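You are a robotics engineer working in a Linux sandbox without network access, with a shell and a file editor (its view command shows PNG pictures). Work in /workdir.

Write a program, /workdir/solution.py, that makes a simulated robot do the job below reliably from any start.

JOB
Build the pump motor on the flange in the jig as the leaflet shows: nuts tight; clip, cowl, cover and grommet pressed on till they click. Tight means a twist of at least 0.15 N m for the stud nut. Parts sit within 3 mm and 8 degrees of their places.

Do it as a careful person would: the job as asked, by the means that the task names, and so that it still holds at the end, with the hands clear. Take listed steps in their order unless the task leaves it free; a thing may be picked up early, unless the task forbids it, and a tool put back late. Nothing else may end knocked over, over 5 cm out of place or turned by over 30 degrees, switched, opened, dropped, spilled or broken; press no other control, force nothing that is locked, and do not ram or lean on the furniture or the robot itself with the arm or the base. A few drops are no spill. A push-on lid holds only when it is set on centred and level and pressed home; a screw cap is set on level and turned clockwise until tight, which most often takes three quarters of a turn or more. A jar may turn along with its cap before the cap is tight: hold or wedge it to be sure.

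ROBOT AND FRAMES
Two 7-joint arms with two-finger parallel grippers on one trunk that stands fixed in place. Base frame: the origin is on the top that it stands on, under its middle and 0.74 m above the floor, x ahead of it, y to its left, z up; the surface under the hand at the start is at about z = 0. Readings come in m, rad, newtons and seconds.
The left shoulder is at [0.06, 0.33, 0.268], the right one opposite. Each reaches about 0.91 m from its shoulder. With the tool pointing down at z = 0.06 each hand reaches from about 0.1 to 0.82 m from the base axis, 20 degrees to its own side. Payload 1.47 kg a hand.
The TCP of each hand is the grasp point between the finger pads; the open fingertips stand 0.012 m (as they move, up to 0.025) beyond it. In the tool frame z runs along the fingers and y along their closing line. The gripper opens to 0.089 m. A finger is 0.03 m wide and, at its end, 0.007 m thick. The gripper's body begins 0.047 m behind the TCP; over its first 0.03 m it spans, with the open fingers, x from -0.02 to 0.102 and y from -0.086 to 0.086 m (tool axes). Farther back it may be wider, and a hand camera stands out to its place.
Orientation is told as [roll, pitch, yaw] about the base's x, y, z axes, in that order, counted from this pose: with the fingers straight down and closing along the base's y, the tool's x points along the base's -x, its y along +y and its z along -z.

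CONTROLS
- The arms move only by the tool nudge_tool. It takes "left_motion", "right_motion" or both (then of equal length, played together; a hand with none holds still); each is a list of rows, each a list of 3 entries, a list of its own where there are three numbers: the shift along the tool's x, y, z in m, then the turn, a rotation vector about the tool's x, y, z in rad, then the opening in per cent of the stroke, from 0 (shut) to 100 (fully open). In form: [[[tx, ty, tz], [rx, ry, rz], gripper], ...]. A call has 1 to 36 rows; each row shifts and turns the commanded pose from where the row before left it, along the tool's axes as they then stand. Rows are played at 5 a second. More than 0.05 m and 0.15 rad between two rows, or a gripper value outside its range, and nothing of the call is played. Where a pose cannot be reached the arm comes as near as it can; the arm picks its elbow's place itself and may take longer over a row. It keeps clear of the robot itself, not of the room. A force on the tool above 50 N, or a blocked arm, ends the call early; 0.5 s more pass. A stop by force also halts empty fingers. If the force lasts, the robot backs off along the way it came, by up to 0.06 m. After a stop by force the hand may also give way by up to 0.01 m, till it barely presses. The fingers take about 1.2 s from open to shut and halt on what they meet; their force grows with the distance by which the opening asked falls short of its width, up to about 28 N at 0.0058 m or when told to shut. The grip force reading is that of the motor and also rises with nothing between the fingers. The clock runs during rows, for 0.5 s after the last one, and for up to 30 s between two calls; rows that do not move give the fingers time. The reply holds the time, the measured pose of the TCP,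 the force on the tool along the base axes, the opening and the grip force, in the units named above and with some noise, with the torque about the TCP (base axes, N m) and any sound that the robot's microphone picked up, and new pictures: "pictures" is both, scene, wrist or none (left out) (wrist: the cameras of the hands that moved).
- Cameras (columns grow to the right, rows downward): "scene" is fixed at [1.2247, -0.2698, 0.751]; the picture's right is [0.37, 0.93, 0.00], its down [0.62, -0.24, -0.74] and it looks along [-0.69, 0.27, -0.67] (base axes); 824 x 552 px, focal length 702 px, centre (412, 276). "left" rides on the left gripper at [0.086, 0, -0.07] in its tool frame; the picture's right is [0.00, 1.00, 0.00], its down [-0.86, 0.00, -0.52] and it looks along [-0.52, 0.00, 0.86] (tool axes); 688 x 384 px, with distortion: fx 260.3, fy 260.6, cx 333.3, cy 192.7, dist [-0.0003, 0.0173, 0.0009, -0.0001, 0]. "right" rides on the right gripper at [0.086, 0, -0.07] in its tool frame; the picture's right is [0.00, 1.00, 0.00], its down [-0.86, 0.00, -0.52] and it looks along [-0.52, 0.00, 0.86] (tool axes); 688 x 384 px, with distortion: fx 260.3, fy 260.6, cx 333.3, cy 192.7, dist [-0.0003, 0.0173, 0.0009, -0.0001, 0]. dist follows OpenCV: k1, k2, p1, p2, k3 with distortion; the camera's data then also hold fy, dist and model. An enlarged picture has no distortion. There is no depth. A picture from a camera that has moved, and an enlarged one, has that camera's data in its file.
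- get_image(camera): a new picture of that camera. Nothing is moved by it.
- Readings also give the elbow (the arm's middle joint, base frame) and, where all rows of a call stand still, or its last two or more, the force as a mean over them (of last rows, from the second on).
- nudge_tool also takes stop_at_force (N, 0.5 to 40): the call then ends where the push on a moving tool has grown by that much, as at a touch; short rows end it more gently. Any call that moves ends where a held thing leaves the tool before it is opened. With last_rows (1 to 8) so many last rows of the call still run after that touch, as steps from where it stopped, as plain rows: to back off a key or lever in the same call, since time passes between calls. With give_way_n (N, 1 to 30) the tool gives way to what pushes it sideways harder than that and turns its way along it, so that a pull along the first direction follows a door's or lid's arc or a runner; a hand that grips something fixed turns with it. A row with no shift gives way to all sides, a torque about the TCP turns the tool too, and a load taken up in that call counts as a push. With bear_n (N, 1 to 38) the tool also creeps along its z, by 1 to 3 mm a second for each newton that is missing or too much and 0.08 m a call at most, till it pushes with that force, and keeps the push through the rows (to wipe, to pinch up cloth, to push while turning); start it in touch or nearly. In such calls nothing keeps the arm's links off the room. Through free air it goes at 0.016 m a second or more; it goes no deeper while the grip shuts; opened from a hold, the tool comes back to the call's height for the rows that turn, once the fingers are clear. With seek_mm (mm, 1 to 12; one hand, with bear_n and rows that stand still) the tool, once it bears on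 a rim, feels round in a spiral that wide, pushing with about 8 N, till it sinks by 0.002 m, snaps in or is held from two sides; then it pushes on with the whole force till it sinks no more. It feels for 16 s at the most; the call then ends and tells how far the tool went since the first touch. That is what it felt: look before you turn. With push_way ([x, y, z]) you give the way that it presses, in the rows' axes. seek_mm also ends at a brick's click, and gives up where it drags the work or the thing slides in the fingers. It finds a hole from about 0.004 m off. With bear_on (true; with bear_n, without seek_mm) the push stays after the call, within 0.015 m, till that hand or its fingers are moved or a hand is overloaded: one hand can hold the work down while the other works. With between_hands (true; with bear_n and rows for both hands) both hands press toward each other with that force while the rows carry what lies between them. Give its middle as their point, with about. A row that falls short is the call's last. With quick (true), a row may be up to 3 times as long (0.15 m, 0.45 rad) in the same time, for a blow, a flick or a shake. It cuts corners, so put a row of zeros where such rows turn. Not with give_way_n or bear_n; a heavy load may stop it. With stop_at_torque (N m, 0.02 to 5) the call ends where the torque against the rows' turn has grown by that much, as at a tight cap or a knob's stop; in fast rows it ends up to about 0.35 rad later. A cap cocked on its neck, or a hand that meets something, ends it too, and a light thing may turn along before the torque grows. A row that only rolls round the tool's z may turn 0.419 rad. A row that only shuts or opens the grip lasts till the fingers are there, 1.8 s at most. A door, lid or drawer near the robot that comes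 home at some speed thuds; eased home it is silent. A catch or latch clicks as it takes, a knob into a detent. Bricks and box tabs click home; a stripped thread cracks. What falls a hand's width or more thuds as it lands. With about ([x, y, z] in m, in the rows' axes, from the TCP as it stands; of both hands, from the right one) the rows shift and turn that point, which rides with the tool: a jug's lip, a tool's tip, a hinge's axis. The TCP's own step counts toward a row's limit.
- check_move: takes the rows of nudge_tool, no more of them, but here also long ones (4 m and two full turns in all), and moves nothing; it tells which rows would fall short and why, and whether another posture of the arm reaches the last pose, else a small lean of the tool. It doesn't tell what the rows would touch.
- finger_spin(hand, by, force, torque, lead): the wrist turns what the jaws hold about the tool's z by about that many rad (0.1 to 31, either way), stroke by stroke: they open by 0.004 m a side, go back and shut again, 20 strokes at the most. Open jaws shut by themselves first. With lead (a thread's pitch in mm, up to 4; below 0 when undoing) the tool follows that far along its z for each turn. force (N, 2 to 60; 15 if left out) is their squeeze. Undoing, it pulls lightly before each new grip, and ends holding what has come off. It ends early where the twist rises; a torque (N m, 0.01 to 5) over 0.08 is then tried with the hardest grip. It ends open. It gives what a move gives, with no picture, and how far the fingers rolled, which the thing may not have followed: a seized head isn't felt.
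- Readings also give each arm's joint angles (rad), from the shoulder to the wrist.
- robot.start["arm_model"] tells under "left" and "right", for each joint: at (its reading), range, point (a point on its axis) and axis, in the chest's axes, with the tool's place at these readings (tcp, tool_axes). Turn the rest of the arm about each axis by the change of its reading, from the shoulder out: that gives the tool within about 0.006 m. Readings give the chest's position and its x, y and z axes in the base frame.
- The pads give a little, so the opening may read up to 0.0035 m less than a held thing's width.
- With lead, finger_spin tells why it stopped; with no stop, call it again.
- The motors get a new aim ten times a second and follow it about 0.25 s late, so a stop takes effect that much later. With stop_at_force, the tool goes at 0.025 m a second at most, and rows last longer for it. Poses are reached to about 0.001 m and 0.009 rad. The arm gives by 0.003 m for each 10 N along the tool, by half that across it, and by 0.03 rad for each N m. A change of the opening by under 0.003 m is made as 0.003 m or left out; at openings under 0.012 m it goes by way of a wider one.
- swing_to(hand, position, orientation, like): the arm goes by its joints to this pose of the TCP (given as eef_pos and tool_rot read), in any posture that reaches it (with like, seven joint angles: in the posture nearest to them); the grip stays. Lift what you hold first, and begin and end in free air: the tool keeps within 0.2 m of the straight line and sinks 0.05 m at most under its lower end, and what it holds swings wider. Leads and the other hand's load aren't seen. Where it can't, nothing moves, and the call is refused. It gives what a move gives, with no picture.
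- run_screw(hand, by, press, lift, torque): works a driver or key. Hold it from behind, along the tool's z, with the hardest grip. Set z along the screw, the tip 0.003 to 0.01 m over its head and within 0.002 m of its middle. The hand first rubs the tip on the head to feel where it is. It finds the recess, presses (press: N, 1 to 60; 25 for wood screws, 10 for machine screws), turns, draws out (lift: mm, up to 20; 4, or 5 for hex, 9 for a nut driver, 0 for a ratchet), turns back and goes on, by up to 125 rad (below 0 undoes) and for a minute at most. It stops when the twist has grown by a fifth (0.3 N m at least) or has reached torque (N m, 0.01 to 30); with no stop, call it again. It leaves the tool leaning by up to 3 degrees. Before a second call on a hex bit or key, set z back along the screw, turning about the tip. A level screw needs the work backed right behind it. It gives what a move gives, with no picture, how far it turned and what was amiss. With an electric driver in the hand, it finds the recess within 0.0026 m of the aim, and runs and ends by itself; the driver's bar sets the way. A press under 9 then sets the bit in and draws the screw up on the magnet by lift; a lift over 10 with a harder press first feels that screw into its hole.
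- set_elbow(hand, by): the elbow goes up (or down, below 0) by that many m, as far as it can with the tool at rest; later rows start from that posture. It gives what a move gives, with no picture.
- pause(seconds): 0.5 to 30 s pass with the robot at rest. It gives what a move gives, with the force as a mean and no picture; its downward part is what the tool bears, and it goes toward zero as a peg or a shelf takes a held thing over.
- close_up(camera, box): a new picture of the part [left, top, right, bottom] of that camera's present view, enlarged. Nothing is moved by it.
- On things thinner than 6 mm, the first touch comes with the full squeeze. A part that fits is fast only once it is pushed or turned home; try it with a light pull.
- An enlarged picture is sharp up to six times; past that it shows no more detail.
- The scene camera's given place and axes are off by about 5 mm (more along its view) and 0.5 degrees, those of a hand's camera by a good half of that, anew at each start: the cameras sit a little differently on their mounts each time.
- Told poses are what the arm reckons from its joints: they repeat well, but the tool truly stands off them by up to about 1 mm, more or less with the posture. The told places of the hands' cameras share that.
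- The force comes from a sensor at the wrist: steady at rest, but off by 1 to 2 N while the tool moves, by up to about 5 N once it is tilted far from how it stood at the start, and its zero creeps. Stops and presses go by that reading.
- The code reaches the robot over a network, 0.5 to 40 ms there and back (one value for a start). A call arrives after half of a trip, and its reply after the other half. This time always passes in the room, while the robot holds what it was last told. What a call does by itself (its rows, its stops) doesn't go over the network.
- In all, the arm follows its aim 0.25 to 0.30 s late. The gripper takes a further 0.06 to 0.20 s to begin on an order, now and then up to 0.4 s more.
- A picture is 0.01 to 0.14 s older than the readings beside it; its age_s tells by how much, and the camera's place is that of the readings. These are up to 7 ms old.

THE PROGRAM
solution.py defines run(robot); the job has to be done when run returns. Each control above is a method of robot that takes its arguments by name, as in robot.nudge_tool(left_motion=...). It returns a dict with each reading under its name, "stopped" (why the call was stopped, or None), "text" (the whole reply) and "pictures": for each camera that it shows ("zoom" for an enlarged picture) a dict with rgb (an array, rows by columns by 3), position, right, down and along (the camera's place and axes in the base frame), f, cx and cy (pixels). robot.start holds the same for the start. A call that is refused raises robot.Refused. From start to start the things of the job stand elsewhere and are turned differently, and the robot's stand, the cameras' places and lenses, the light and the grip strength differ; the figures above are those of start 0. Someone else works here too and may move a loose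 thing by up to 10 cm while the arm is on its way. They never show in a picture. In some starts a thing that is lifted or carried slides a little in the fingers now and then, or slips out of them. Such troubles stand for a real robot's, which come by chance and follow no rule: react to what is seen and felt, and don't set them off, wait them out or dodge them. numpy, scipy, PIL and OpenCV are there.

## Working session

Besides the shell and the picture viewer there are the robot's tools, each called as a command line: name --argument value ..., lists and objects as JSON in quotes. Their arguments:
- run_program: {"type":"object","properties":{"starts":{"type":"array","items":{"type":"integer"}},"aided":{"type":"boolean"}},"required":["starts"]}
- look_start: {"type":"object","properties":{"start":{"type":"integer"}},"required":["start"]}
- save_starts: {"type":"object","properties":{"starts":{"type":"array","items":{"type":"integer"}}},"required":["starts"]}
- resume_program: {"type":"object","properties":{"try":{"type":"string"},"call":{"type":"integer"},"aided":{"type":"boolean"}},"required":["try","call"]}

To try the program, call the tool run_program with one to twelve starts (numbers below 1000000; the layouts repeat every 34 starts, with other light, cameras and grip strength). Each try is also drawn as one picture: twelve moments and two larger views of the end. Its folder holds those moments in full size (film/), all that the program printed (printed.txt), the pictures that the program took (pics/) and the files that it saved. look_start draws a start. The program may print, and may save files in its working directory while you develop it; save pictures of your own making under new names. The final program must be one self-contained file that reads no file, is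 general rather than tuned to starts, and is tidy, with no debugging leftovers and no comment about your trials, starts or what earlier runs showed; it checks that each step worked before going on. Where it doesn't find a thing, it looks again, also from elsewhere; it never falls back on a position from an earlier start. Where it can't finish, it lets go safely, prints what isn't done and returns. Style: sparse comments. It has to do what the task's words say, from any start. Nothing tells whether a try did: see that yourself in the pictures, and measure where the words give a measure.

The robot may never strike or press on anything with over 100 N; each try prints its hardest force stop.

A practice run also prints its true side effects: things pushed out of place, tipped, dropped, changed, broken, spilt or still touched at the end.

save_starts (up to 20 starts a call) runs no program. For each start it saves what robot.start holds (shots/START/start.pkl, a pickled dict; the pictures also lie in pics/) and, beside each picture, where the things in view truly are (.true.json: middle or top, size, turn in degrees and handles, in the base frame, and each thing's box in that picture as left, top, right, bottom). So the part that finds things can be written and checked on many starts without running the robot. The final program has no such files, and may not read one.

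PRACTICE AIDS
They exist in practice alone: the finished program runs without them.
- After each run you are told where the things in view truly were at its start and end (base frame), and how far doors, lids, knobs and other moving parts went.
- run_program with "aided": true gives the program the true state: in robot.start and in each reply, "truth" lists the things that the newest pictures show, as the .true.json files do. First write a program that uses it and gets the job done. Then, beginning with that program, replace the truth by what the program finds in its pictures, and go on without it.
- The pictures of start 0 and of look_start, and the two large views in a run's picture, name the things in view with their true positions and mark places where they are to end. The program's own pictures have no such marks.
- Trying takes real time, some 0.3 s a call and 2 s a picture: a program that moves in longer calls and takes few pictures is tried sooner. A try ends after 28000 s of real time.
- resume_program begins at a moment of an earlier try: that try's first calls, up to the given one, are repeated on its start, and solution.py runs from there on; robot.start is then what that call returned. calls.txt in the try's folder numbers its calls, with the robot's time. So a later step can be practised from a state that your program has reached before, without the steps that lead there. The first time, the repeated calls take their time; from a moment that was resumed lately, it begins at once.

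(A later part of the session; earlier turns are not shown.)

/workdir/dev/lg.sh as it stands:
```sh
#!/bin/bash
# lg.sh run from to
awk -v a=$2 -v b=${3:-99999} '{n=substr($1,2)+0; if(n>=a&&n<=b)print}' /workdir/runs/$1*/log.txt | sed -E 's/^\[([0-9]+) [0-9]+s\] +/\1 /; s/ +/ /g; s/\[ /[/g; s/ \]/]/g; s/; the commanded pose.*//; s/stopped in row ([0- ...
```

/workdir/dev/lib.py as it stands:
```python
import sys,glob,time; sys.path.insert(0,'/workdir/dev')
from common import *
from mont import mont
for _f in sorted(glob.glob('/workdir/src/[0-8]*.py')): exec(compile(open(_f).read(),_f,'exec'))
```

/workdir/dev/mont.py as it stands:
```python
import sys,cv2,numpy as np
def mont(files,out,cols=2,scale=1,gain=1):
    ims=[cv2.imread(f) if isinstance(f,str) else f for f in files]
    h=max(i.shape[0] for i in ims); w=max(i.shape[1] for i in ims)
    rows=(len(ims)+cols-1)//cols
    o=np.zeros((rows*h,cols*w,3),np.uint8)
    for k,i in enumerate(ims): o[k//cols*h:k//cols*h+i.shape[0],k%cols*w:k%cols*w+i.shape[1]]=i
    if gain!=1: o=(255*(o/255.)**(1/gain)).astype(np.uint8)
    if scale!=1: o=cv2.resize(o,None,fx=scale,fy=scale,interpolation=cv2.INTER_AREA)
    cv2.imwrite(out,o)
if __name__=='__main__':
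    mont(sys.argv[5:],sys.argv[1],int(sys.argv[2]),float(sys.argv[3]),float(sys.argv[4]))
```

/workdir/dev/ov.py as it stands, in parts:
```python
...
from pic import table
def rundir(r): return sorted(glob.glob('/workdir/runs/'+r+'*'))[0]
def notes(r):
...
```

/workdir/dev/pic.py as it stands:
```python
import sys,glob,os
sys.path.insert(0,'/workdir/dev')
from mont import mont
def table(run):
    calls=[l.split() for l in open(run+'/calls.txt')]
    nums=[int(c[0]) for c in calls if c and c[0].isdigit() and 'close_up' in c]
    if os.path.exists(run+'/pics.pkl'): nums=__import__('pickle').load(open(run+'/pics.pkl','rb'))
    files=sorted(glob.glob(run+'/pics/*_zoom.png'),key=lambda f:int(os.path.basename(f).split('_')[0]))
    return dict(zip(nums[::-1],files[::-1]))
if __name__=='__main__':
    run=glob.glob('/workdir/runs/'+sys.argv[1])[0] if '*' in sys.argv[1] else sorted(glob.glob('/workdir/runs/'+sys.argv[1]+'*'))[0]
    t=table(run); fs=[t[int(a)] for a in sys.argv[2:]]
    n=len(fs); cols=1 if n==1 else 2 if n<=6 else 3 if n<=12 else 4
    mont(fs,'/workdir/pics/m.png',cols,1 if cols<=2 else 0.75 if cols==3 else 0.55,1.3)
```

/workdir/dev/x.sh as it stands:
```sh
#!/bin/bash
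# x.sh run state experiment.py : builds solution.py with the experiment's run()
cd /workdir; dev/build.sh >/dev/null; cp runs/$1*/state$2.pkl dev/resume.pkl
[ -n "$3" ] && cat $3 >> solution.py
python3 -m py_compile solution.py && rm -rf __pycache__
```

run_program --starts '[1,3,5,7]' --aided true

```text
start 1: the program crashed; ended at 94 s after 117 calls; force stops 0; side effects: none; picture: runs/022_start1/film.png
truly, at the start (base frame, m): motor bearing middle [0.352, -0.157, 0.004], turned 134.0 degrees; motor stator middle [0.826, 0.033, 0.03], turned -100.0 degrees; motor rotor middle [0.738, -0.249, 0.066], turned -11.0 degrees; motor bearing middle [0.666, -0.106, 0.004], turned 95.0 degrees; bearing spacer middle [0.553, -0.189, 0.004], turned 33.0 degrees; rear shield middle [0.182, -0.079, 0.01], turned 95.0 degrees; dust seal middle [0.69, -0.158, 0.004], turned -40.0 degrees; motor fan middle [0.453, 0.077, 0.006], turned -44.0 degrees; motor capacitor middle [0.545, -0.051, 0.019], turned -48.0 degrees; connector block middle [0.516, 0.193, 0.018], turned -48.0 degrees; stud nut middle [0.146, 0.083, 0.007], turned -47.0 degrees; stud nut middle [0.427, -0.196, 0.007], turned -25.0 degrees; stud nut middle [0.477, -0.158, 0.007], turned 137.0 degrees; fan clip middle [0.564, -0.123, 0.006], turned 141.0 degrees; motor cowl middle [0.444, 0.187, 0.023], turned 105.0 degrees; box cover middle [0.303, 0.253, 0.013], turned 33.0 degrees
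truly, at the end (base frame, m): motor bearing middle [0.4, -0.051, 0.046], turned 14.0 degrees; motor stator middle [0.826, 0.033, 0.03], turned -100.0 degrees; motor rotor middle [0.738, -0.249, 0.066], turned -11.0 degrees; motor bearing middle [0.666, -0.106, 0.004], turned 95.0 degrees; bearing spacer middle [0.553, -0.189, 0.004], turned 33.0 degrees; rear shield middle [0.182, -0.079, 0.01], turned 95.0 degrees; dust seal middle [0.69, -0.158, 0.004], turned -40.0 degrees; motor fan middle [0.453, 0.077, 0.006], turned -44.0 degrees; motor capacitor middle [0.545, -0.051, 0.019], turned -48.0 degrees; connector block middle [0.516, 0.193, 0.018], turned -48.0 degrees; stud nut middle [0.146, 0.083, 0.007], turned -47.0 degrees; stud nut middle [0.427, -0.196, 0.007], turned -25.0 degrees; stud nut middle [0.477, -0.158, 0.007], turned 137.0 degrees; fan clip middle [0.564, -0.123, 0.006], turned 141.0 degrees; motor cowl middle [0.444, 0.187, 0.023], turned 105.0 degrees; box cover middle [0.303, 0.253, 0.013], turned 33.0 degrees
[78 57s] survey True []
Traceback (most recent call last):
  File "solution.py", line 1728, in run
    builder.do(step)
    ~~~~~~~~~~^^^^^^
  File "solution.py", line 1687, in do
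    part, reach = next((part, reach) for part in parts if (reach := self.plan(step, part)))
                  ~~~~^^^^^^^^^^^^^^^^^^^^^^^^^^^^^^^^^^^^^^^^^^^^^^^^^^^^^^^^^^^^^^^^^^^^^
StopIteration

start 3: the program crashed; ended at 225 s after 223 calls; force stops 0; side effects: none; picture: runs/022_start3/film.png
truly, at the start (base frame, m): motor bearing middle [0.449, -0.217, 0.004], turned 65.0 degrees; motor stator middle [0.535, -0.066, 0.03], turned -75.0 degrees; motor rotor middle [0.537, 0.18, 0.066], turned -38.0 degrees; motor bearing middle [0.756, -0.096, 0.004], turned -169.0 degrees; bearing spacer middle [0.571, -0.182, 0.004], turned -177.0 degrees; rear shield middle [0.246, -0.107, 0.01], turned -153.0 degrees; dust seal middle [0.476, -0.17, 0.004], turned -90.0 degrees; motor fan middle [0.33, 0.169, 0.006], turned 60.0 degrees; motor capacitor middle [0.371, -0.175, 0.019], turned 121.0 degrees; connector block middle [0.657, -0.104, 0.018], turned 41.0 degrees; stud nut middle [0.639, 0.016, 0.007], turned -153.0 degrees; stud nut middle [0.336, 0.064, 0.007], turned 94.0 degrees; stud nut middle [0.71, -0.014, 0.007], turned 112.0 degrees; fan clip middle [0.331, -0.234, 0.006], turned 57.0 degrees; motor cowl middle [0.041, -0.208, 0.023], turned -124.0 degrees; box cover middle [0.218, 0.122, 0.013], turned 173.0 degrees
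truly, at the end (base frame, m): motor bearing middle [0.401, -0.05, 0.046], turned -40.0 degrees; motor stator middle [0.401, -0.032, 0.072], turned 180.0 degrees; motor rotor middle [0.401, -0.051, 0.078], turned -177.0 degrees; motor bearing middle [0.756, -0.096, 0.004], turned -169.0 degrees; bearing spacer middle [0.571, -0.182, 0.004], turned -177.0 degrees; rear shield middle [0.246, -0.107, 0.01], turned -153.0 degrees; dust seal middle [0.476, -0.17, 0.004], turned -90.0 degrees; motor fan middle [0.33, 0.169, 0.006], turned 60.0 degrees; motor capacitor middle [0.371, -0.175, 0.019], turned 121.0 degrees; connector block middle [0.657, -0.104, 0.018], turned 41.0 degrees; stud nut middle [0.639, 0.016, 0.007], turned -153.0 degrees; stud nut middle [0.336, 0.064, 0.007], turned 94.0 degrees; stud nut middle [0.71, -0.014, 0.007], turned 112.0 degrees; fan clip middle [0.331, -0.234, 0.006], turned 57.0 degrees; box cover middle [0.218, 0.122, 0.013], turned 173.0 degrees; cable grommet middle [0.267, -0.213, 0.008], turned 11.0 degrees
[85 64s] survey True []
[185 183s] TROUBLE the rotor slipped out of the right hand
Traceback (most recent call last):
  File "solution.py", line 1728, in run
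    builder.do(step)
    ~~~~~~~~~~^^^^^^
  File "solution.py", line 1687, in do
    part, reach = next((part, reach) for part in parts if (reach := self.plan(step, part)))
                  ~~~~^^^^^^^^^^^^^^^^^^^^^^^^^^^^^^^^^^^^^^^^^^^^^^^^^^^^^^^^^^^^^^^^^^^^^
StopIteration

start 5: the program crashed; ended at 86 s after 107 calls; force stops 0; side effects: none; picture: runs/022_start5/film.png
truly, at the start (base frame, m): motor bearing middle [0.54, 0.167, 0.004], turned 164.0 degrees; motor stator middle [0.831, -0.289, 0.03], turned 56.0 degrees; motor rotor middle [0.4, 0.071, 0.066], turned 9.0 degrees; motor bearing middle [0.616, -0.025, 0.004], turned 148.0 degrees; bearing spacer middle [0.693, -0.007, 0.004], turned 40.0 degrees; rear shield middle [0.349, -0.043, 0.01], turned 44.0 degrees; dust seal middle [0.785, -0.133, 0.004], turned 152.0 degrees; motor fan middle [0.144, -0.061, 0.006], turned -4.0 degrees; motor capacitor middle [0.8, 0.046, 0.019], turned 17.0 degrees; connector block middle [0.628, 0.078, 0.018], turned 144.0 degrees; stud nut middle [0.225, -0.062, 0.007], turned -8.0 degrees; stud nut middle [0.35, 0.161, 0.007], turned -3.0 degrees; stud nut middle [0.704, 0.087, 0.007], turned -15.0 degrees; fan clip middle [0.523, 0.09, 0.006], turned -6.0 degrees; motor cowl middle [0.552, -0.172, 0.023], turned -58.0 degrees; box cover middle [0.44, 0.237, 0.013], turned 65.0 degrees
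truly, at the end (base frame, m): motor bearing middle [0.54, 0.167, 0.004], turned 164.0 degrees; motor stator middle [0.831, -0.289, 0.03], turned 56.0 degrees; motor rotor middle [0.4, 0.071, 0.066], turned 9.0 degrees; motor bearing middle [0.5, -0.05, 0.046], turned 42.0 degrees; bearing spacer middle [0.693, -0.007, 0.004], turned 40.0 degrees; rear shield middle [0.349, -0.043, 0.01], turned 44.0 degrees; dust seal middle [0.785, -0.133, 0.004], turned 152.0 degrees; motor fan middle [0.144, -0.061, 0.006], turned -4.0 degrees; motor capacitor middle [0.8, 0.046, 0.019], turned 17.0 degrees; connector block middle [0.628, 0.078, 0.018], turned 144.0 degrees; stud nut middle [0.225, -0.062, 0.007], turned -8.0 degrees; stud nut middle [0.35, 0.161, 0.007], turned -3.0 degrees; stud nut middle [0.704, 0.087, 0.007], turned -15.0 degrees; fan clip middle [0.523, 0.09, 0.006], turned -6.0 degrees; motor cowl middle [0.552, -0.172, 0.023], turned -58.0 degrees; box cover middle [0.44, 0.237, 0.013], turned 65.0 degrees
[72 57s] survey True []
Traceback (most recent call last):
  File "solution.py", line 1728, in run
    builder.do(step)
    ~~~~~~~~~~^^^^^^
  File "solution.py", line 1687, in do
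    part, reach = next((part, reach) for part in parts if (reach := self.plan(step, part)))
                  ~~~~^^^^^^^^^^^^^^^^^^^^^^^^^^^^^^^^^^^^^^^^^^^^^^^^^^^^^^^^^^^^^^^^^^^^^
StopIteration

start 7: the program crashed; ended at 611 s after 522 calls; force stops 0; side effects: none; picture: runs/022_start7/film.png
truly, at the start (base frame, m): motor bearing middle [0.564, -0.097, 0.004], turned -50.0 degrees; motor stator middle [0.266, 0.114, 0.03], turned 147.0 degrees; motor rotor middle [0.33, 0.002, 0.066], turned 148.0 degrees; motor bearing middle [0.383, -0.21, 0.004], turned -131.0 degrees; bearing spacer middle [0.397, -0.11, 0.004], turned -79.0 degrees; rear shield middle [0.712, 0.169, 0.01], turned 29.0 degrees; dust seal middle [0.116, -0.022, 0.004], turned -141.0 degrees; motor fan middle [0.722, -0.054, 0.006], turned -158.0 degrees; motor capacitor middle [0.285, -0.12, 0.019], turned -18.0 degrees; connector block middle [0.408, -0.017, 0.018], turned 117.0 degrees; stud nut middle [0.37, -0.063, 0.007], turned -165.0 degrees; stud nut middle [0.587, 0.081, 0.007], turned 82.0 degrees; stud nut middle [0.611, 0.135, 0.007], turned -120.0 degrees; fan clip middle [0.617, -0.143, 0.006], turned -176.0 degrees; motor cowl middle [0.847, 0.274, 0.023], turned -176.0 degrees; box cover middle [0.852, -0.072, 0.013], turned 130.0 degrees
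truly, at the end (base frame, m): motor bearing middle [0.501, 0.05, 0.046], turned -109.0 degrees; motor stator middle [0.5, 0.031, 0.072], turned 0.0 degrees; motor rotor middle [0.5, 0.05, 0.078], turned 140.0 degrees; motor bearing middle [0.5, 0.051, 0.1], turned 160.0 degrees; bearing spacer middle [0.5, 0.05, 0.108], turned -86.0 degrees; rear shield middle [0.5, 0.063, 0.106], turned 0.0 degrees; dust seal middle [0.116, -0.022, 0.004], turned -141.0 degrees; motor fan middle [0.722, -0.054, 0.006], turned -158.0 degrees; motor capacitor middle [0.285, -0.12, 0.019], turned -18.0 degrees; connector block middle [0.408, -0.017, 0.018], turned 117.0 degrees; stud nut middle [0.546, 0.05, 0.116], turned -163.0 degrees; stud nut middle [0.587, 0.081, 0.007], turned 82.0 degrees; stud nut middle [0.454, 0.05, 0.121], turned -46.0 degrees; fan clip middle [0.617, -0.143, 0.006], turned -176.0 degrees; motor cowl middle [0.847, 0.274, 0.023], turned -176.0 degrees; box cover middle [0.852, -0.072, 0.013], turned 130.0 degrees
[69 54s] survey True []
[82 64s] TROUBLE the bearing slipped out of the left hand
Traceback (most recent call last):
  File "solution.py", line 1728, in run
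    builder.do(step)
    ~~~~~~~~~~^^^^^^
  File "solution.py", line 1687, in do
    part, reach = next((part, reach) for part in parts if (reach := self.plan(step, part)))
                  ~~~~^^^^^^^^^^^^^^^^^^^^^^^^^^^^^^^^^^^^^^^^^^^^^^^^^^^^^^^^^^^^^^^^^^^^^
StopIteration
```

```bash
cd /workdir && sed -i 's|/workdir/runs/$1\*/log.txt|/workdir/runs/${1/_/_start}*/log.txt|' dev/lg.sh && sed -i "s|def rundir(r): return sorted(glob.glob('/workdir/runs/'+r+'\*'))\[0\]|def rundir(r): return sorted(glob.glob('/workdir/runs/'+(r.replace('_','_start') if '_' in r else r+'*')))[0]|" dev/ov.py && sed -i "s|    run=glob.glob.*|    r=sys.argv[1]; run=sorted(glob.glob('/workdir/runs/'+(r.replace('_','_start') if '_' in r else r+'*')))[0]|" dev/pic.py && sed -i 's|/workdir/runs/${1/_/_start}\*/log.txt|$(ls -d /workdir/runs/$( [[ $1 == *_* ]] \&\& echo ${1/_/_start} \|\| echo "$1*" ))/log.txt|' dev/lg.sh; sed -i 's|cp runs/$1\*/state|cp runs/$( [[ $1 == *_* ]] \&\& echo ${1/_/_start} \|\| echo "$1*" )/state|' dev/x.sh; W=200 dev/lg.sh 022_7 78 83; W=150 dev/lg.sh 022_7 84 | grep -v "^[0-9]* [rl] t" | grep -v "hold\|gripped\|STATE\|confirm" | cut -c1-110; W=250 dev/lg.sh 022_7 84 | grep rolled
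```

```text
78 l t 56.5 p [384.2 -210.3 40.5] err [0.61 0.06 0.54] a [-0. 0. 0.4] F [-0.1 -0.3 -0.4] w 26.0/27N T [0.04 -0.01 0.]
79 l t 57.3 p [383.9 -210. 50.4] err [0.31 0.36 0.44] a [-0. 0. 0.4] F [0. -0.5 0.] w 26.0/28N T [0.07 -0.01 0.02]
80 lifted bearing [0.95 0.95 0.32 0.22 0.23] [0.11 0.08 -0.01] [0.02 -0. -0.]
81 l t 58.4 p [383.9 -209.8 71.8] err [0.31 0.56 -0.31] a [-0. 0. 0.4] F [-0.1 -0.3 -0.5] w 26.0/28N T [0.05 -0.01 0.01]
81 insert bearing release 44.0 camera 45.41 merit 5.47
82 l t 60.6 p [470.8 -74.2 157.2] err [-29.12 -123.65 -56.13] a [0.2 -0.2 -60.9] F [0.6 -1.4 0.8] w 0.0/23N T [0.24 0.04 0.01] heard: thud stopped (left hand): the held thing left the tool
82 TROUBLE the bearing slipped out of the left hand
83 l t 63.0 p [475.4 -71.8 160.1] err [4.6 2.4 2.9] a [-0.2 -0.4 0.4] F [0.1 -0.3 0.1] w 50.0/0N T [0.04 0.02 0.]
85 try bearing 0.81
86 take bearing left 7.0 0.03
96 lifted bearing [0.89 0.92 0.33 0.24 0.22] [0.25 -0.08 -0.3] [-0.12 -0.32 -0.]
97 insert bearing release 45.0 camera -45.07 merit 5.18
101 jig 0.81 [-0.25 0.48 -0.52] -0.12
102 held bearing [0.89 0.91 0.38 0.27 0.3] [0.16 0.18 0.24] [0.1 0.07 0.]
104 lowered [-0.37 0.31 45.44]
117 pressed bearing [45.9 43.1] 0
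120 SEATED bearing 0.97 [0.11 0.14 42.86] 42
121 take stator left 12.44 0.07
131 lifted stator [0.67 0.43 0.32 0.37 0.32] [-0.35 -0.55 -0.09] [-0.05 -0.26 -0.12]
132 insert stator release 42.0 camera 89.74 merit 6.6
133 refused it found no way there; nothing moved
139 jig 0.96 [0.29 -0.17 0.04] 0.31
140 held stator [0.67 0.38 0.36 0.39 0.34] [0.35 0.12 0.06] [0.16 0.06 0.25]
142 lowered [0.06 0.46 42.63]
159 pressed stator [42.72 42.12] 0
162 SEATED stator 0.74 [0.2 0.01 42.51] 42
163 take rotor left 7.0 0.05
173 lifted rotor [0.83 0.68 0.62 0.47 0.39] [0.15 0.01 -0.41] [-0.09 0.07 0.]
174 insert rotor release 13.0 camera 30.0 merit 6.6
178 jig 0.7 [0.21 -0.01 0.27] -0.01
178 mate stator 0.65 [0.1 0.15 42.45 0.17 0.11 102.45] -0.02
179 held rotor [0.87 0.77 0.58 0.46 0.42] [0.15 0.14 0.05] [-0.07 0.07 0.]
182 lowered [0.48 0.36 12.77]
194 pressed rotor [12.29 12.09] 0
197 SEATED rotor 0.84 [-0.01 -0.09 12.24] 13
198 take bearing left 7.0 0.03
209 lifted bearing [0.94 0.95 0.34 0.24 0.23] [0.41 -0.16 -0.38] [-0.01 -0.19 -0.]
210 insert bearing release 101.0 camera -104.89 merit 3.91
214 jig 0.72 [-0.02 -0.2 0.] -0.01
215 mate rotor 0.65 [0.02 -0.12 12.24 0.22 0.13 144.24] -0.0
216 held bearing [0.9 0.91 0.36 0.27 0.22] [-0.28 0.38 0.53] [0.01 0.15 0.]
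222 lowered [-1.09 0.59 139.64]
228 lowered [-0.9 0.51 139.64]
234 lowered [-1.36 1.15 139.34]
241 lowered [-1.21 1.6 139.14]
247 lowered [-0.98 1.46 139.35]
253 lowered [-0.69 1.63 138.85]
259 lowered [-0.43 0.89 138.54]
265 lowered [-0.89 1.16 138.35]
272 lowered [-1. 0.96 138.14]
278 lowered [-0.6 0.95 137.75]
306 pressed bearing [138.31 118.31] 0
309 SEATED bearing 0.23 [0.08 -0.16 85.8] 96
310 take spacer left 7.0 0.03
321 lifted spacer [0.78 0.74 0.39 0.38 0.32] [0.3 -0.08 -0.06] [-0.07 0.05 -0.]
322 insert spacer release 104.0 camera -105.0 merit 6.6
326 jig 0.72 [-0.01 -0.04 0.08] -0.06
327 mate rotor 0.53 [0.06 -0.14 12.24 0.04 0.1 144.24] 0.0
328 held spacer [0.81 0.74 0.41 0.39 0.36] [0.02 -0.08 -0.01] [0.12 0.02 -0.]
334 lowered [-0.56 0.38 126.34]
340 lowered [-1.48 1.2 126.25]
346 lowered [-1.32 1.48 126.35]
353 lowered [-0.7 0.78 126.14]
359 lowered [-0.51 0.25 125.74]
365 lowered [-0.5 0.72 125.84]
371 lowered [-0.35 0.46 125.64]
377 lowered [-0.22 0.39 125.65]
383 lowered [-0.16 0.69 125.64]
389 lowered [-0.71 -0.19 125.54]
417 pressed spacer [126.13 104.23] 0
420 SEATED spacer 0.72 [-0.08 0.12 105.46] 104
421 take shield left 7.0 0.03
432 lifted shield [0.7 0.6 0.28 0.25 0.17] [0.32 -0.01 -0.43] [0.15 0.06 -0.02]
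433 insert shield release 96.0 camera -135.48 merit 6.6
437 jig 0.74 [-0.02 -0.08 0.18] -0.01
438 mate rotor 0.55 [-0.13 -0.02 12.23 -1.22 -0.44 144.23] -0.0
439 held shield [0.62 0.56 0.29 0.27 0.24] [0.07 -0.29 0.07] [-0.05 0.17 -0.07]
441 lowered [-0.6 0.2 97.52]
453 pressed shield [96.5 96.4] 0
456 SEATED shield 0.47 [-0.48 0.41 96.25] 96
457 take nut left 7.0 0.03
468 lifted nut [0.83 0.79 0.47 0.38 0.35] [-0.12 0.21 0.46] [0.35 -0.27 0.]
469 insert nut release 108.0 camera -14.91 merit 6.6
473 jig 0.84 [-0.11 0.2 0.19] -0.07
474 held nut [0.9 0.9 0.41 0.34 0.33] [-0.57 -0.23 -0.21] [-0.11 -0.24 -0.]
476 lowered [45.85 -0. 113.6]
479 gauge [0.88 0.87 0.88 0.33] [45.84 0.16 112.88] tips 122.73
481 gauge [0.89 0.89 0.88 0.32] [46.56 -0.26 110.95] tips 120.23
483 gauge [0.86 0.86 0.86 0.87] [46.61 -0.71 108.78] tips 119.03
485 gauge [0.91 0.9 0.3 0.24] [46.71 -0.27 108.8] tips 118.63
490 SEATED nut 0.79 [46.33 -0.54 108.63] 108
491 take nut left 7.0 0.03
502 lifted nut [0.87 0.87 0.26 0.35 0.35] [-0.71 -0.07 0.07] [0.19 -0.11 -0.]
503 insert nut release 108.0 camera -15.1 merit 6.6
508 jig 0.76 [-0.13 -0.03 -0.46] -0.12
509 held nut [0.9 0.92 0.39 0.28 0.23] [-0.2 0.42 0.29] [-0.16 -0.34 -0.]
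511 lowered [-45.9 0. 120.65]
514 gauge [0.3 0.92 0.92 0.92] [-46.08 0.48 113.67] tips 128.69
516 gauge [0. 0. 0. 0.28] [-45.95 1.49 108.] tips 128.59
521 SEATED nut 0.89 [-46.09 0.37 113.42] 108
480 l t 505.8 p [546. 50.4 145.4] err [-0.2 0.5 -2.5] a [-1.5 1.3 179.5] F [0.4 -1. 0.2] w 32.5/0N T [0.15 0.05 0.01] fingers rolled: 12.566 strokes: 5
482 l t 555.8 p [546.3 50.4 144.2] err [0.3 0. -1.2] a [-0.3 0.5 -0.8] F [0.5 -0.7 0.3] w 32.5/0N T [0.1 0.06 0.01] fingers rolled: 12.566 strokes: 5
484 l t 576.9 p [546.7 50.2 143.8] err [0.4 -0.2 -0.4] a [0.3 0.4 19.8] F [0.6 -0.6 0.1] w 32.5/0N T [0.08 0.07 0.01] fingers rolled: 1.763 strokes: 2
515 l t 605.7 p [455.1 50.1 153.3] err [0. 0. -0.1] a [0. 0. 0.] F [0.7 -0.6 0.3] w 0.0/23N T [0.08 0.09 0.] fingers rolled: 0.0 strokes: 0 stopped: the jaws are shut, and hold nothing
```

```bash
cd /workdir && W=170 dev/lg.sh 022_7 217 223 | sed 's/ a \[[^]]*\]//'; W=170 dev/lg.sh 022_7 279 309 | sed 's/ a \[[^]]*\]//;s/ T \[.*//'; W=170 dev/lg.sh 022_7 394 418 | sed 's/ a \[[^]]*\]//;s/ T \[.*//' | awk 'NR%2'; W=170 dev/lg.sh 022_7 103 117 | sed 's/ a \[[^]]*\]//;s/ T \[.*//'
```

```text
217 l t 213.0 p [501.1 49.5 175.4] err [0.29 -0.43 0.44] F [0.2 -0.6 0.2] w 26.0/28N T [0.09 0.02 0.]
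218 l t 215.0 p [501.7 49.1 168.7] err [0.99 -0.77 40.74] F [0. -0.4 0.7] w 26.0/28N T [0.02 -0.03 0.] TOUCH8
219 l t 215.8 p [500.9 49.3 168.6] err [0.5 -0.67 4.53] F [0.1 0. 6.2] w 26.0/28N T [0.09 -0.01 0.]
220 l t 216.5 p [500.5 50.1 166.5] err [1.3 -0.98 7.08] F [-0.2 -0.5 10.7] w 26.0/28N T [0.05 0. -0.01]
221 l t 217.3 p [500.1 50. 166.5] err [1.86 -1.59 10.1] F [0.4 -0.7 13.9] w 26.0/28N T [0.09 -0.05 0.]
222 l t 218.2 p [499.2 50.3 166.6] err [-0.9 0.3 0.1] F [0.9 -0.3 0.9] w 26.0/27N T [0.15 -0.08 -0.01]
222 lowered [-1.09 0.59 139.64]
223 l t 219.2 p [499.5 50.1 166.8] err [-1.33 0.15 -1.8] F [0.1 -0.5 -3.2] w 26.0/28N T [0.07 0.01 0.]
279 l t 274.4 p [499.5 51. 165.2] err [-1.27 1.09 -1.5] F [-0.2 -0.2 -3.7] w 26.0/28N
281 l t 275.9 p [499.5 50.3 166.4] err [-1.27 0.39 -0.3] F [0. -0.5 0.] w 30.8/0N
282 l t 276.6 p [499.5 50.2 175.9] err [-1.27 0.29 -0.66] F [0.3 -0.6 0.1] w 30.8/0N
283 l t 277.8 p [499.5 50.1 176.9] err [-1.27 0.19 0.34] F [0.2 -0.5 0.3] w 12.7/0N
284 l t 278.5 p [500.1 51.1 173.7] err [0.77 -0.13 -0.23] F [0.3 -1.3 0.] w 12.7/0N
285 l t 279.8 p [500.1 51.5 171.] err [0.77 0.27 54.31] F [0.3 -0.5 0.9] w 12.7/0N
286 l t 280.5 p [499.7 52. 171.] err [0.72 -0.72 4.61] F [0.4 -0.6 5.9] w 12.7/0N
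287 l t 281.3 p [500. 52. 170.9] err [2.1 -1.89 9.1] F [-0.4 -0.5 12.6] w 12.7/0N
288 l t 282.0 p [500.2 52.2 170.7] err [3.73 -2.82 13.63] F [-0.7 -0.8 19.] w 12.7/0N
289 l t 282.8 p [499.8 52.2 170.2] err [4.76 -3.64 17.23] F [-0.1 -0.9 22.4] w 12.7/1N
290 l t 283.6 p [499.3 52.3 168.] err [4.84 -4. 16.83] F [0.2 -0.8 22.6] w 12.7/0N
291 l t 284.3 p [499.4 52.7 166.6] err [5.34 -4.13 17.05] F [0. -1.3 22.4] w 12.7/1N
292 l t 285.1 p [498.7 52.9 165.] err [5.23 -4.18 17.18] F [0.4 -0.8 22.3] w 12.7/0N
293 l t 285.8 p [498.2 54.1 163.2] err [5.09 -3.56 17.17] F [0.7 -1.5 22.6] w 12.7/0N
294 l t 286.6 p [498. 53.9 162.4] err [5.15 -3.97 17.83] F [0.6 -1.2 23.1] w 13.1/1N
295 l t 287.3 p [498.4 54.5 160.6] err [5.73 -3.67 17.21] F [0.3 -1.6 23.2] w 12.7/0N
296 l t 288.1 p [497.9 54. 160.] err [5.58 -4.2 17.74] F [1.2 -2.1 23.2] w 13.1/1N
297 l t 288.9 p [497.9 54. 159.4] err [5.59 -4.06 18.06] F [0.6 -1.6 23.] w 13.1/1N
298 l t 289.6 p [497.8 54.1 157.8] err [5.74 -4.05 17.67] F [1.4 -2. 23.2] w 13.1/1N
299 l t 290.4 p [497.8 54.1 157.5] err [5.64 -3.99 18.27] F [1.6 -2.1 23.3] w 13.1/1N
300 l t 291.1 p [498.2 53.9 155.6] err [5.85 -4.08 17.15] F [0.9 -1.5 23.1] w 13.1/1N
301 l t 291.9 p [497.9 54. 155.] err [5.64 -4.16 17.65] F [1.3 -1.8 23.3] w 13.1/0N
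302 l t 292.6 p [497.8 54. 154.6] err [5.44 -4.18 18.12] F [1.8 -2.1 23.5] w 13.1/1N
303 l t 293.4 p [498.3 54.1 153.5] err [5.63 -3.99 17.65] F [0.6 -1.8 23.1] w 12.7/0N
304 l t 294.1 p [498. 53.9 151.7] err [5.58 -4.15 16.97] F [0.7 -1.4 22.9] w 13.1/0N
305 l t 294.9 p [498. 53.9 151.] err [5.78 -4.37 17.54] F [1.6 -2. 23.2] w 13.1/1N
306 l t 296.1 p [497.7 54. 151.6] err [-0.3 0.1 0.6] F [1.5 -1.9 0.9] w 13.1/1N
306 pressed bearing [138.31 118.31] 0
307 l t 297.2 p [497.9 53.9 176.3] err [-0.1 0. 0.3] F [0.2 -0.5 -0.1] w 12.7/0N
308 l t 298.6 p [497.9 53.9 176.1] err [-0.1 0. 0.1] F [0.1 -0.6 0.] w 40.1/0N
309 SEATED bearing 0.23 [0.08 -0.16 85.8] 96
394 l t 381.0 p [499.8 50.6 165.9] err [-0.69 -0.18 0.26] F [0.4 -0.5 0.1] w 12.3/0N
396 l t 383.4 p [501.4 49.5 158.9] err [1.24 0.02 34.13] F [0.3 -0.4 0.9] w 12.3/0N
398 l t 384.9 p [500.8 49.7 158.6] err [1.69 -1.69 8.77] F [-0.8 -0.1 12.2] w 12.7/1N
400 l t 386.4 p [499.8 49.7 157.1] err [3.88 -3.6 16.77] F [0. -0.4 22.8] w 13.1/1N
402 l t 387.9 p [499.9 49.9 154.6] err [4.82 -4. 17.33] F [0.4 -0.4 22.6] w 13.1/1N
404 l t 389.4 p [499.2 50.3 152.1] err [4.71 -4.33 18.03] F [1.3 -1.2 22.6] w 13.1/2N
406 l t 390.9 p [499.6 50.1 149.6] err [5.08 -4.64 17.98] F [0.7 -0.4 22.9] w 13.1/2N
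408 l t 392.4 p [499.4 50.7 146.7] err [5.23 -4.28 17.6] F [1. -1.3 23.] w 13.1/2N
410 l t 394.0 p [499.5 50.3 144.2] err [5.52 -4.47 17.4] F [0.8 -0.8 22.5] w 13.1/2N
412 l t 395.5 p [498.6 51. 141.8] err [4.79 -4.08 17.86] F [1.6 -1.3 23.] w 13.1/3N
414 l t 397.0 p [498.9 50.7 139.2] err [5.03 -4.32 17.6] F [1.7 -1.6 22.8] w 13.1/2N
416 l t 398.5 p [499. 50.7 137.] err [5.12 -4.26 17.75] F [1.3 -1.2 22.8] w 13.1/2N
417 pressed spacer [126.13 104.23] 0
103 l t 80.0 p [499.4 51.4 76.1] err [-0.71 1.06 0.14] F [0.2 -0.4 0.] w 26.0/28N
104 l t 81.1 p [499.7 50.7 72.4] err [-0.41 0.36 0.44] F [-0.2 -0.6 1.2] w 26.0/28N
104 lowered [-0.37 0.31 45.44]
106 l t 82.1 p [499.6 50.9 72.] err [-0.51 0.56 0.04] F [0. -0.5 0.2] w 30.4/0N
107 l t 82.9 p [499.8 50.5 83.2] err [-0.31 0.16 0.1] F [0. -0.4 0.3] w 30.4/0N
108 l t 84.2 p [499.8 50.4 83.2] err [-0.31 0.06 0.1] F [0. -0.4 0.3] w 0.0/23N
109 l t 85.0 p [498.9 51.3 79.9] err [-0.7 0.64 -0.24] F [0.1 -0.3 0.2] w 0.0/23N
110 l t 86.3 p [498.9 51. 77.6] err [-0.7 0.34 15.9] F [-0.1 -0.3 0.8] w 0.0/23N
111 l t 87.0 p [498.9 51. 77.5] err [1.6 -0.93 4.3] F [-0.2 -0.7 5.9] w 0.0/22N
112 l t 87.8 p [498.8 51.1 76.7] err [3.19 -1.51 7.86] F [-1.2 1. 11.4] w 0.0/22N
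113 l t 88.6 p [498.8 51.1 75.2] err [5.23 -3.11 11.16] F [0.8 -1. 15.4] w 0.0/22N
114 l t 89.3 p [498.8 51.2 74.8] err [6.44 -3.6 14.87] F [-0.7 0. 21.6] w 0.0/22N
115 l t 90.1 p [498.8 51.2 74.8] err [7.59 -4.19 17.32] F [1.2 -1.7 23.6] w 0.0/22N
116 l t 90.8 p [498.8 51.1 74.8] err [7.5 -3.78 17.89] F [-0.7 1.3 26.3] w 0.0/22N
117 l t 92.0 p [499.2 50.9 75.] err [0.4 -0.2 0.2] F [0.2 -0.8 1.] w 0.0/22N
117 pressed bearing [45.9 43.1] 0
```

```bash
cd /workdir && W=200 dev/lg.sh 022_3 176 200 | sed 's/ a \[[^]]*\]//;s/ T \[[^]]*\]//' | cut -c1-150 | head -24; cat dev/t7.py dev/fake.py | head -70
```

```text
176 confirm rotor [0.54 0.54] [536.85 179.86 0.11] moved [-0.73 -0.45 0.11]
177 r t 168.6 p [537.3 179.2 165.6] err [0.45 -0.66 0.8] F [-0.2 0.1 0.1] w 21.2/0N
178 r t 170.6 p [536.9 179.5 128.5] err [0.05 -0.36 -0.41] F [-0.1 0.3 0.3] w 21.2/0N
179 r t 172.0 p [536.9 179.5 128.3] err [0.05 -0.36 -0.61] F [-0.1 0.4 0.2] w 9.7/28N
179 hold [0.36 -0.22 128.19] planned [0. 0. 128.8]
180 gripped rotor [0.67] [0.02 -0.13 -0.03] [-0. 0. 0.]
181 r t 173.6 p [536.6 179.6 140.5] err [-0.25 -0.26 -0.41] F [0.4 0.2 -3.2] w 9.7/28N
182 r t 174.5 p [537.2 180.1 149.8] err [0.35 0.24 -1.11] F [0.6 0. -3.1] w 9.7/28N
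183 lifted rotor [0.73 0.44 0.33 0.54 0.31] [0.37 0.13 -0.52] [0.15 0.01 -0.]
184 r t 176.4 p [536.2 179. 211.8] err [-0.65 -0.86 -85.23] F [0.3 0.2 -3.6] w 9.7/28N right hand out of reach, approached as far as the arm can: row 
184 insert rotor release 13.0 camera -44.67 merit 6.6
185 r t 178.8 p [534.8 144. 258.3] err [134.75 193.87 -2.89] F [0. -0.3 1.6] w 0.0/20N heard: thud stopped (right hand): the held thing left the tool
185 TROUBLE the rotor slipped out of the right hand
186 r t 180.4 p [533.8 144.6 255.4] err [-1. 0.6 -2.9] F [0.1 0.2 0.] w 50.0/0N
187 r t 181.3 p [533.5 144.3 265.3] err [-1.3 0.3 -3.] F [0.3 0.4 0.2] w 50.0/0N
188 try rotor 0.87
189 confirm rotor [0.57 0.57] [536.11 153.4 0.02] moved [1.7 0.13 0.02]
189 take rotor right 7.0 0.05
190 r t 183.6 p [533.5 144.2 265.5] err [-1.3 0.2 -2.8] F [0.2 0.4 0.2] w 21.2/0N
191 r t 184.7 p [536.1 153.3 181.] err [-0.01 -0.1 0.18] F [0. 0.4 0.3] w 21.2/0N
192 confirm rotor [0.53 0.53] [536.25 153.25 0.07] moved [0.14 -0.15 0.05]
193 r t 185.6 p [536.1 153.1 165.9] err [-0.15 -0.15 1.1] F [0.2 0.3 0.2] w 21.2/0N
194 r t 187.6 p [536. 153.1 127.8] err [-0.25 -0.15 -1.07] F [0.3 0.3 0.5] w 21.2/0N
195 r t 189.0 p [536. 153.1 127.7] err [-0.25 -0.15 -1.17] F [0.5 0.3 0.4] w 9.7/28N
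from fake import *
for i in map(int,sys.argv[1:]):
    c=world(i); b=Builder(c); out=[]; t=time.time()
    for h in c.hands: h.calibrated=True
    c.activate(c.hands[0]); c.activate(c.hands[1])
    for st in STEPS:
        ps=[p for p in c.loose if p.name==st.name]
        if not ps: out.append(st.name+':none'); c.built.append(Thing(st.name,b.seat(st))); continue
        r=next(((p,r) for p in ps if (r:=b.plan(st,p))),None); p=r[0] if r else ps[0]
        if not r: out.append(f'{st.name}:NO{p.place[:2].round(2)}')
        elif i==9:
            o=max(b.place_options(r[1].hand,st,r[1].hold,r[1].width),key=lambda e:e.merit); print(st.name,r[1].hand.side,'pick %.1f place %.1f'%(r[1].merit,o.merit),'cam',np.degrees(heading((inverse(c.jig.pose)@o.pose)[:2,0])).round(),'release',((o.pose@inverse(o.hold))[2,3]*1e3).round(1))
        c.loose.remove(p); p.pose=b.seat(st); c.built.append(p)
    print(i,'%.0fs'%(time.time()-t),out)
import lib; from lib import *
from t3 import tpose
import os
lib._out[0]=open(os.devnull,'w')
room=pickle.load(open('/workdir/dev/room.pkl','rb'))
class Fake:
    class Refused(Exception): pass
    def __init__(s,i): s.start=start(i); s.r=dict(s.start,text=''); s.arms={k:Arm(s.start,k) for k in ('left','right')}; s.n=0
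    def put(s,h,q):
        T=s.arms[h].poses(q)[0]; s.r=dict(s.r); s.r[h+'_joint angles']=list(q); s.r[h+'_eef_pos']=T[:3,3]; s.r[h+'_tool_rot']=Rotation.from_matrix(T[:3,:3]@DOWN).as_euler('xyz'); return s.r
    def swing_to(s,hand,position,orientation,like): s.n+=1; return s.put(hand,np.array(like))
    def nudge_tool(s,left_motion=None,right_motion=None,**k):
        h='left' if left_motion else 'right'; q=np.array(s.r[h+'_joint angles']); T=s.arms[h].poses(q)[0]
        for t,r,g in left_motion or right_motion:
            T=stepped(T,np.r_[t,r]); q=s.arms[h].solve(T[None],q)[0][0]; s.r[h+'_opening']=g/100*STROKE
        return s.put(h,q)
def world(i,parts=True):
    c=Cell(Fake(i)); J,L,W=room[i]; J=min((J@level(yaw=k*np.pi/2) for k in range(4)),key=lambda T:abs(wrap(yaw_of(T)-yaw_of(L))))
    c.jig=Thing('jig',J); c.furniture=[*leaflet(L),Thing('wall',W,Shape().box((-1500, 1500), (-8, 45), (0, 520)))]
    if parts: c.loose=[Thing(*tpose(t)) for t in truth(i)]; c.unseen=[]
    return c
```

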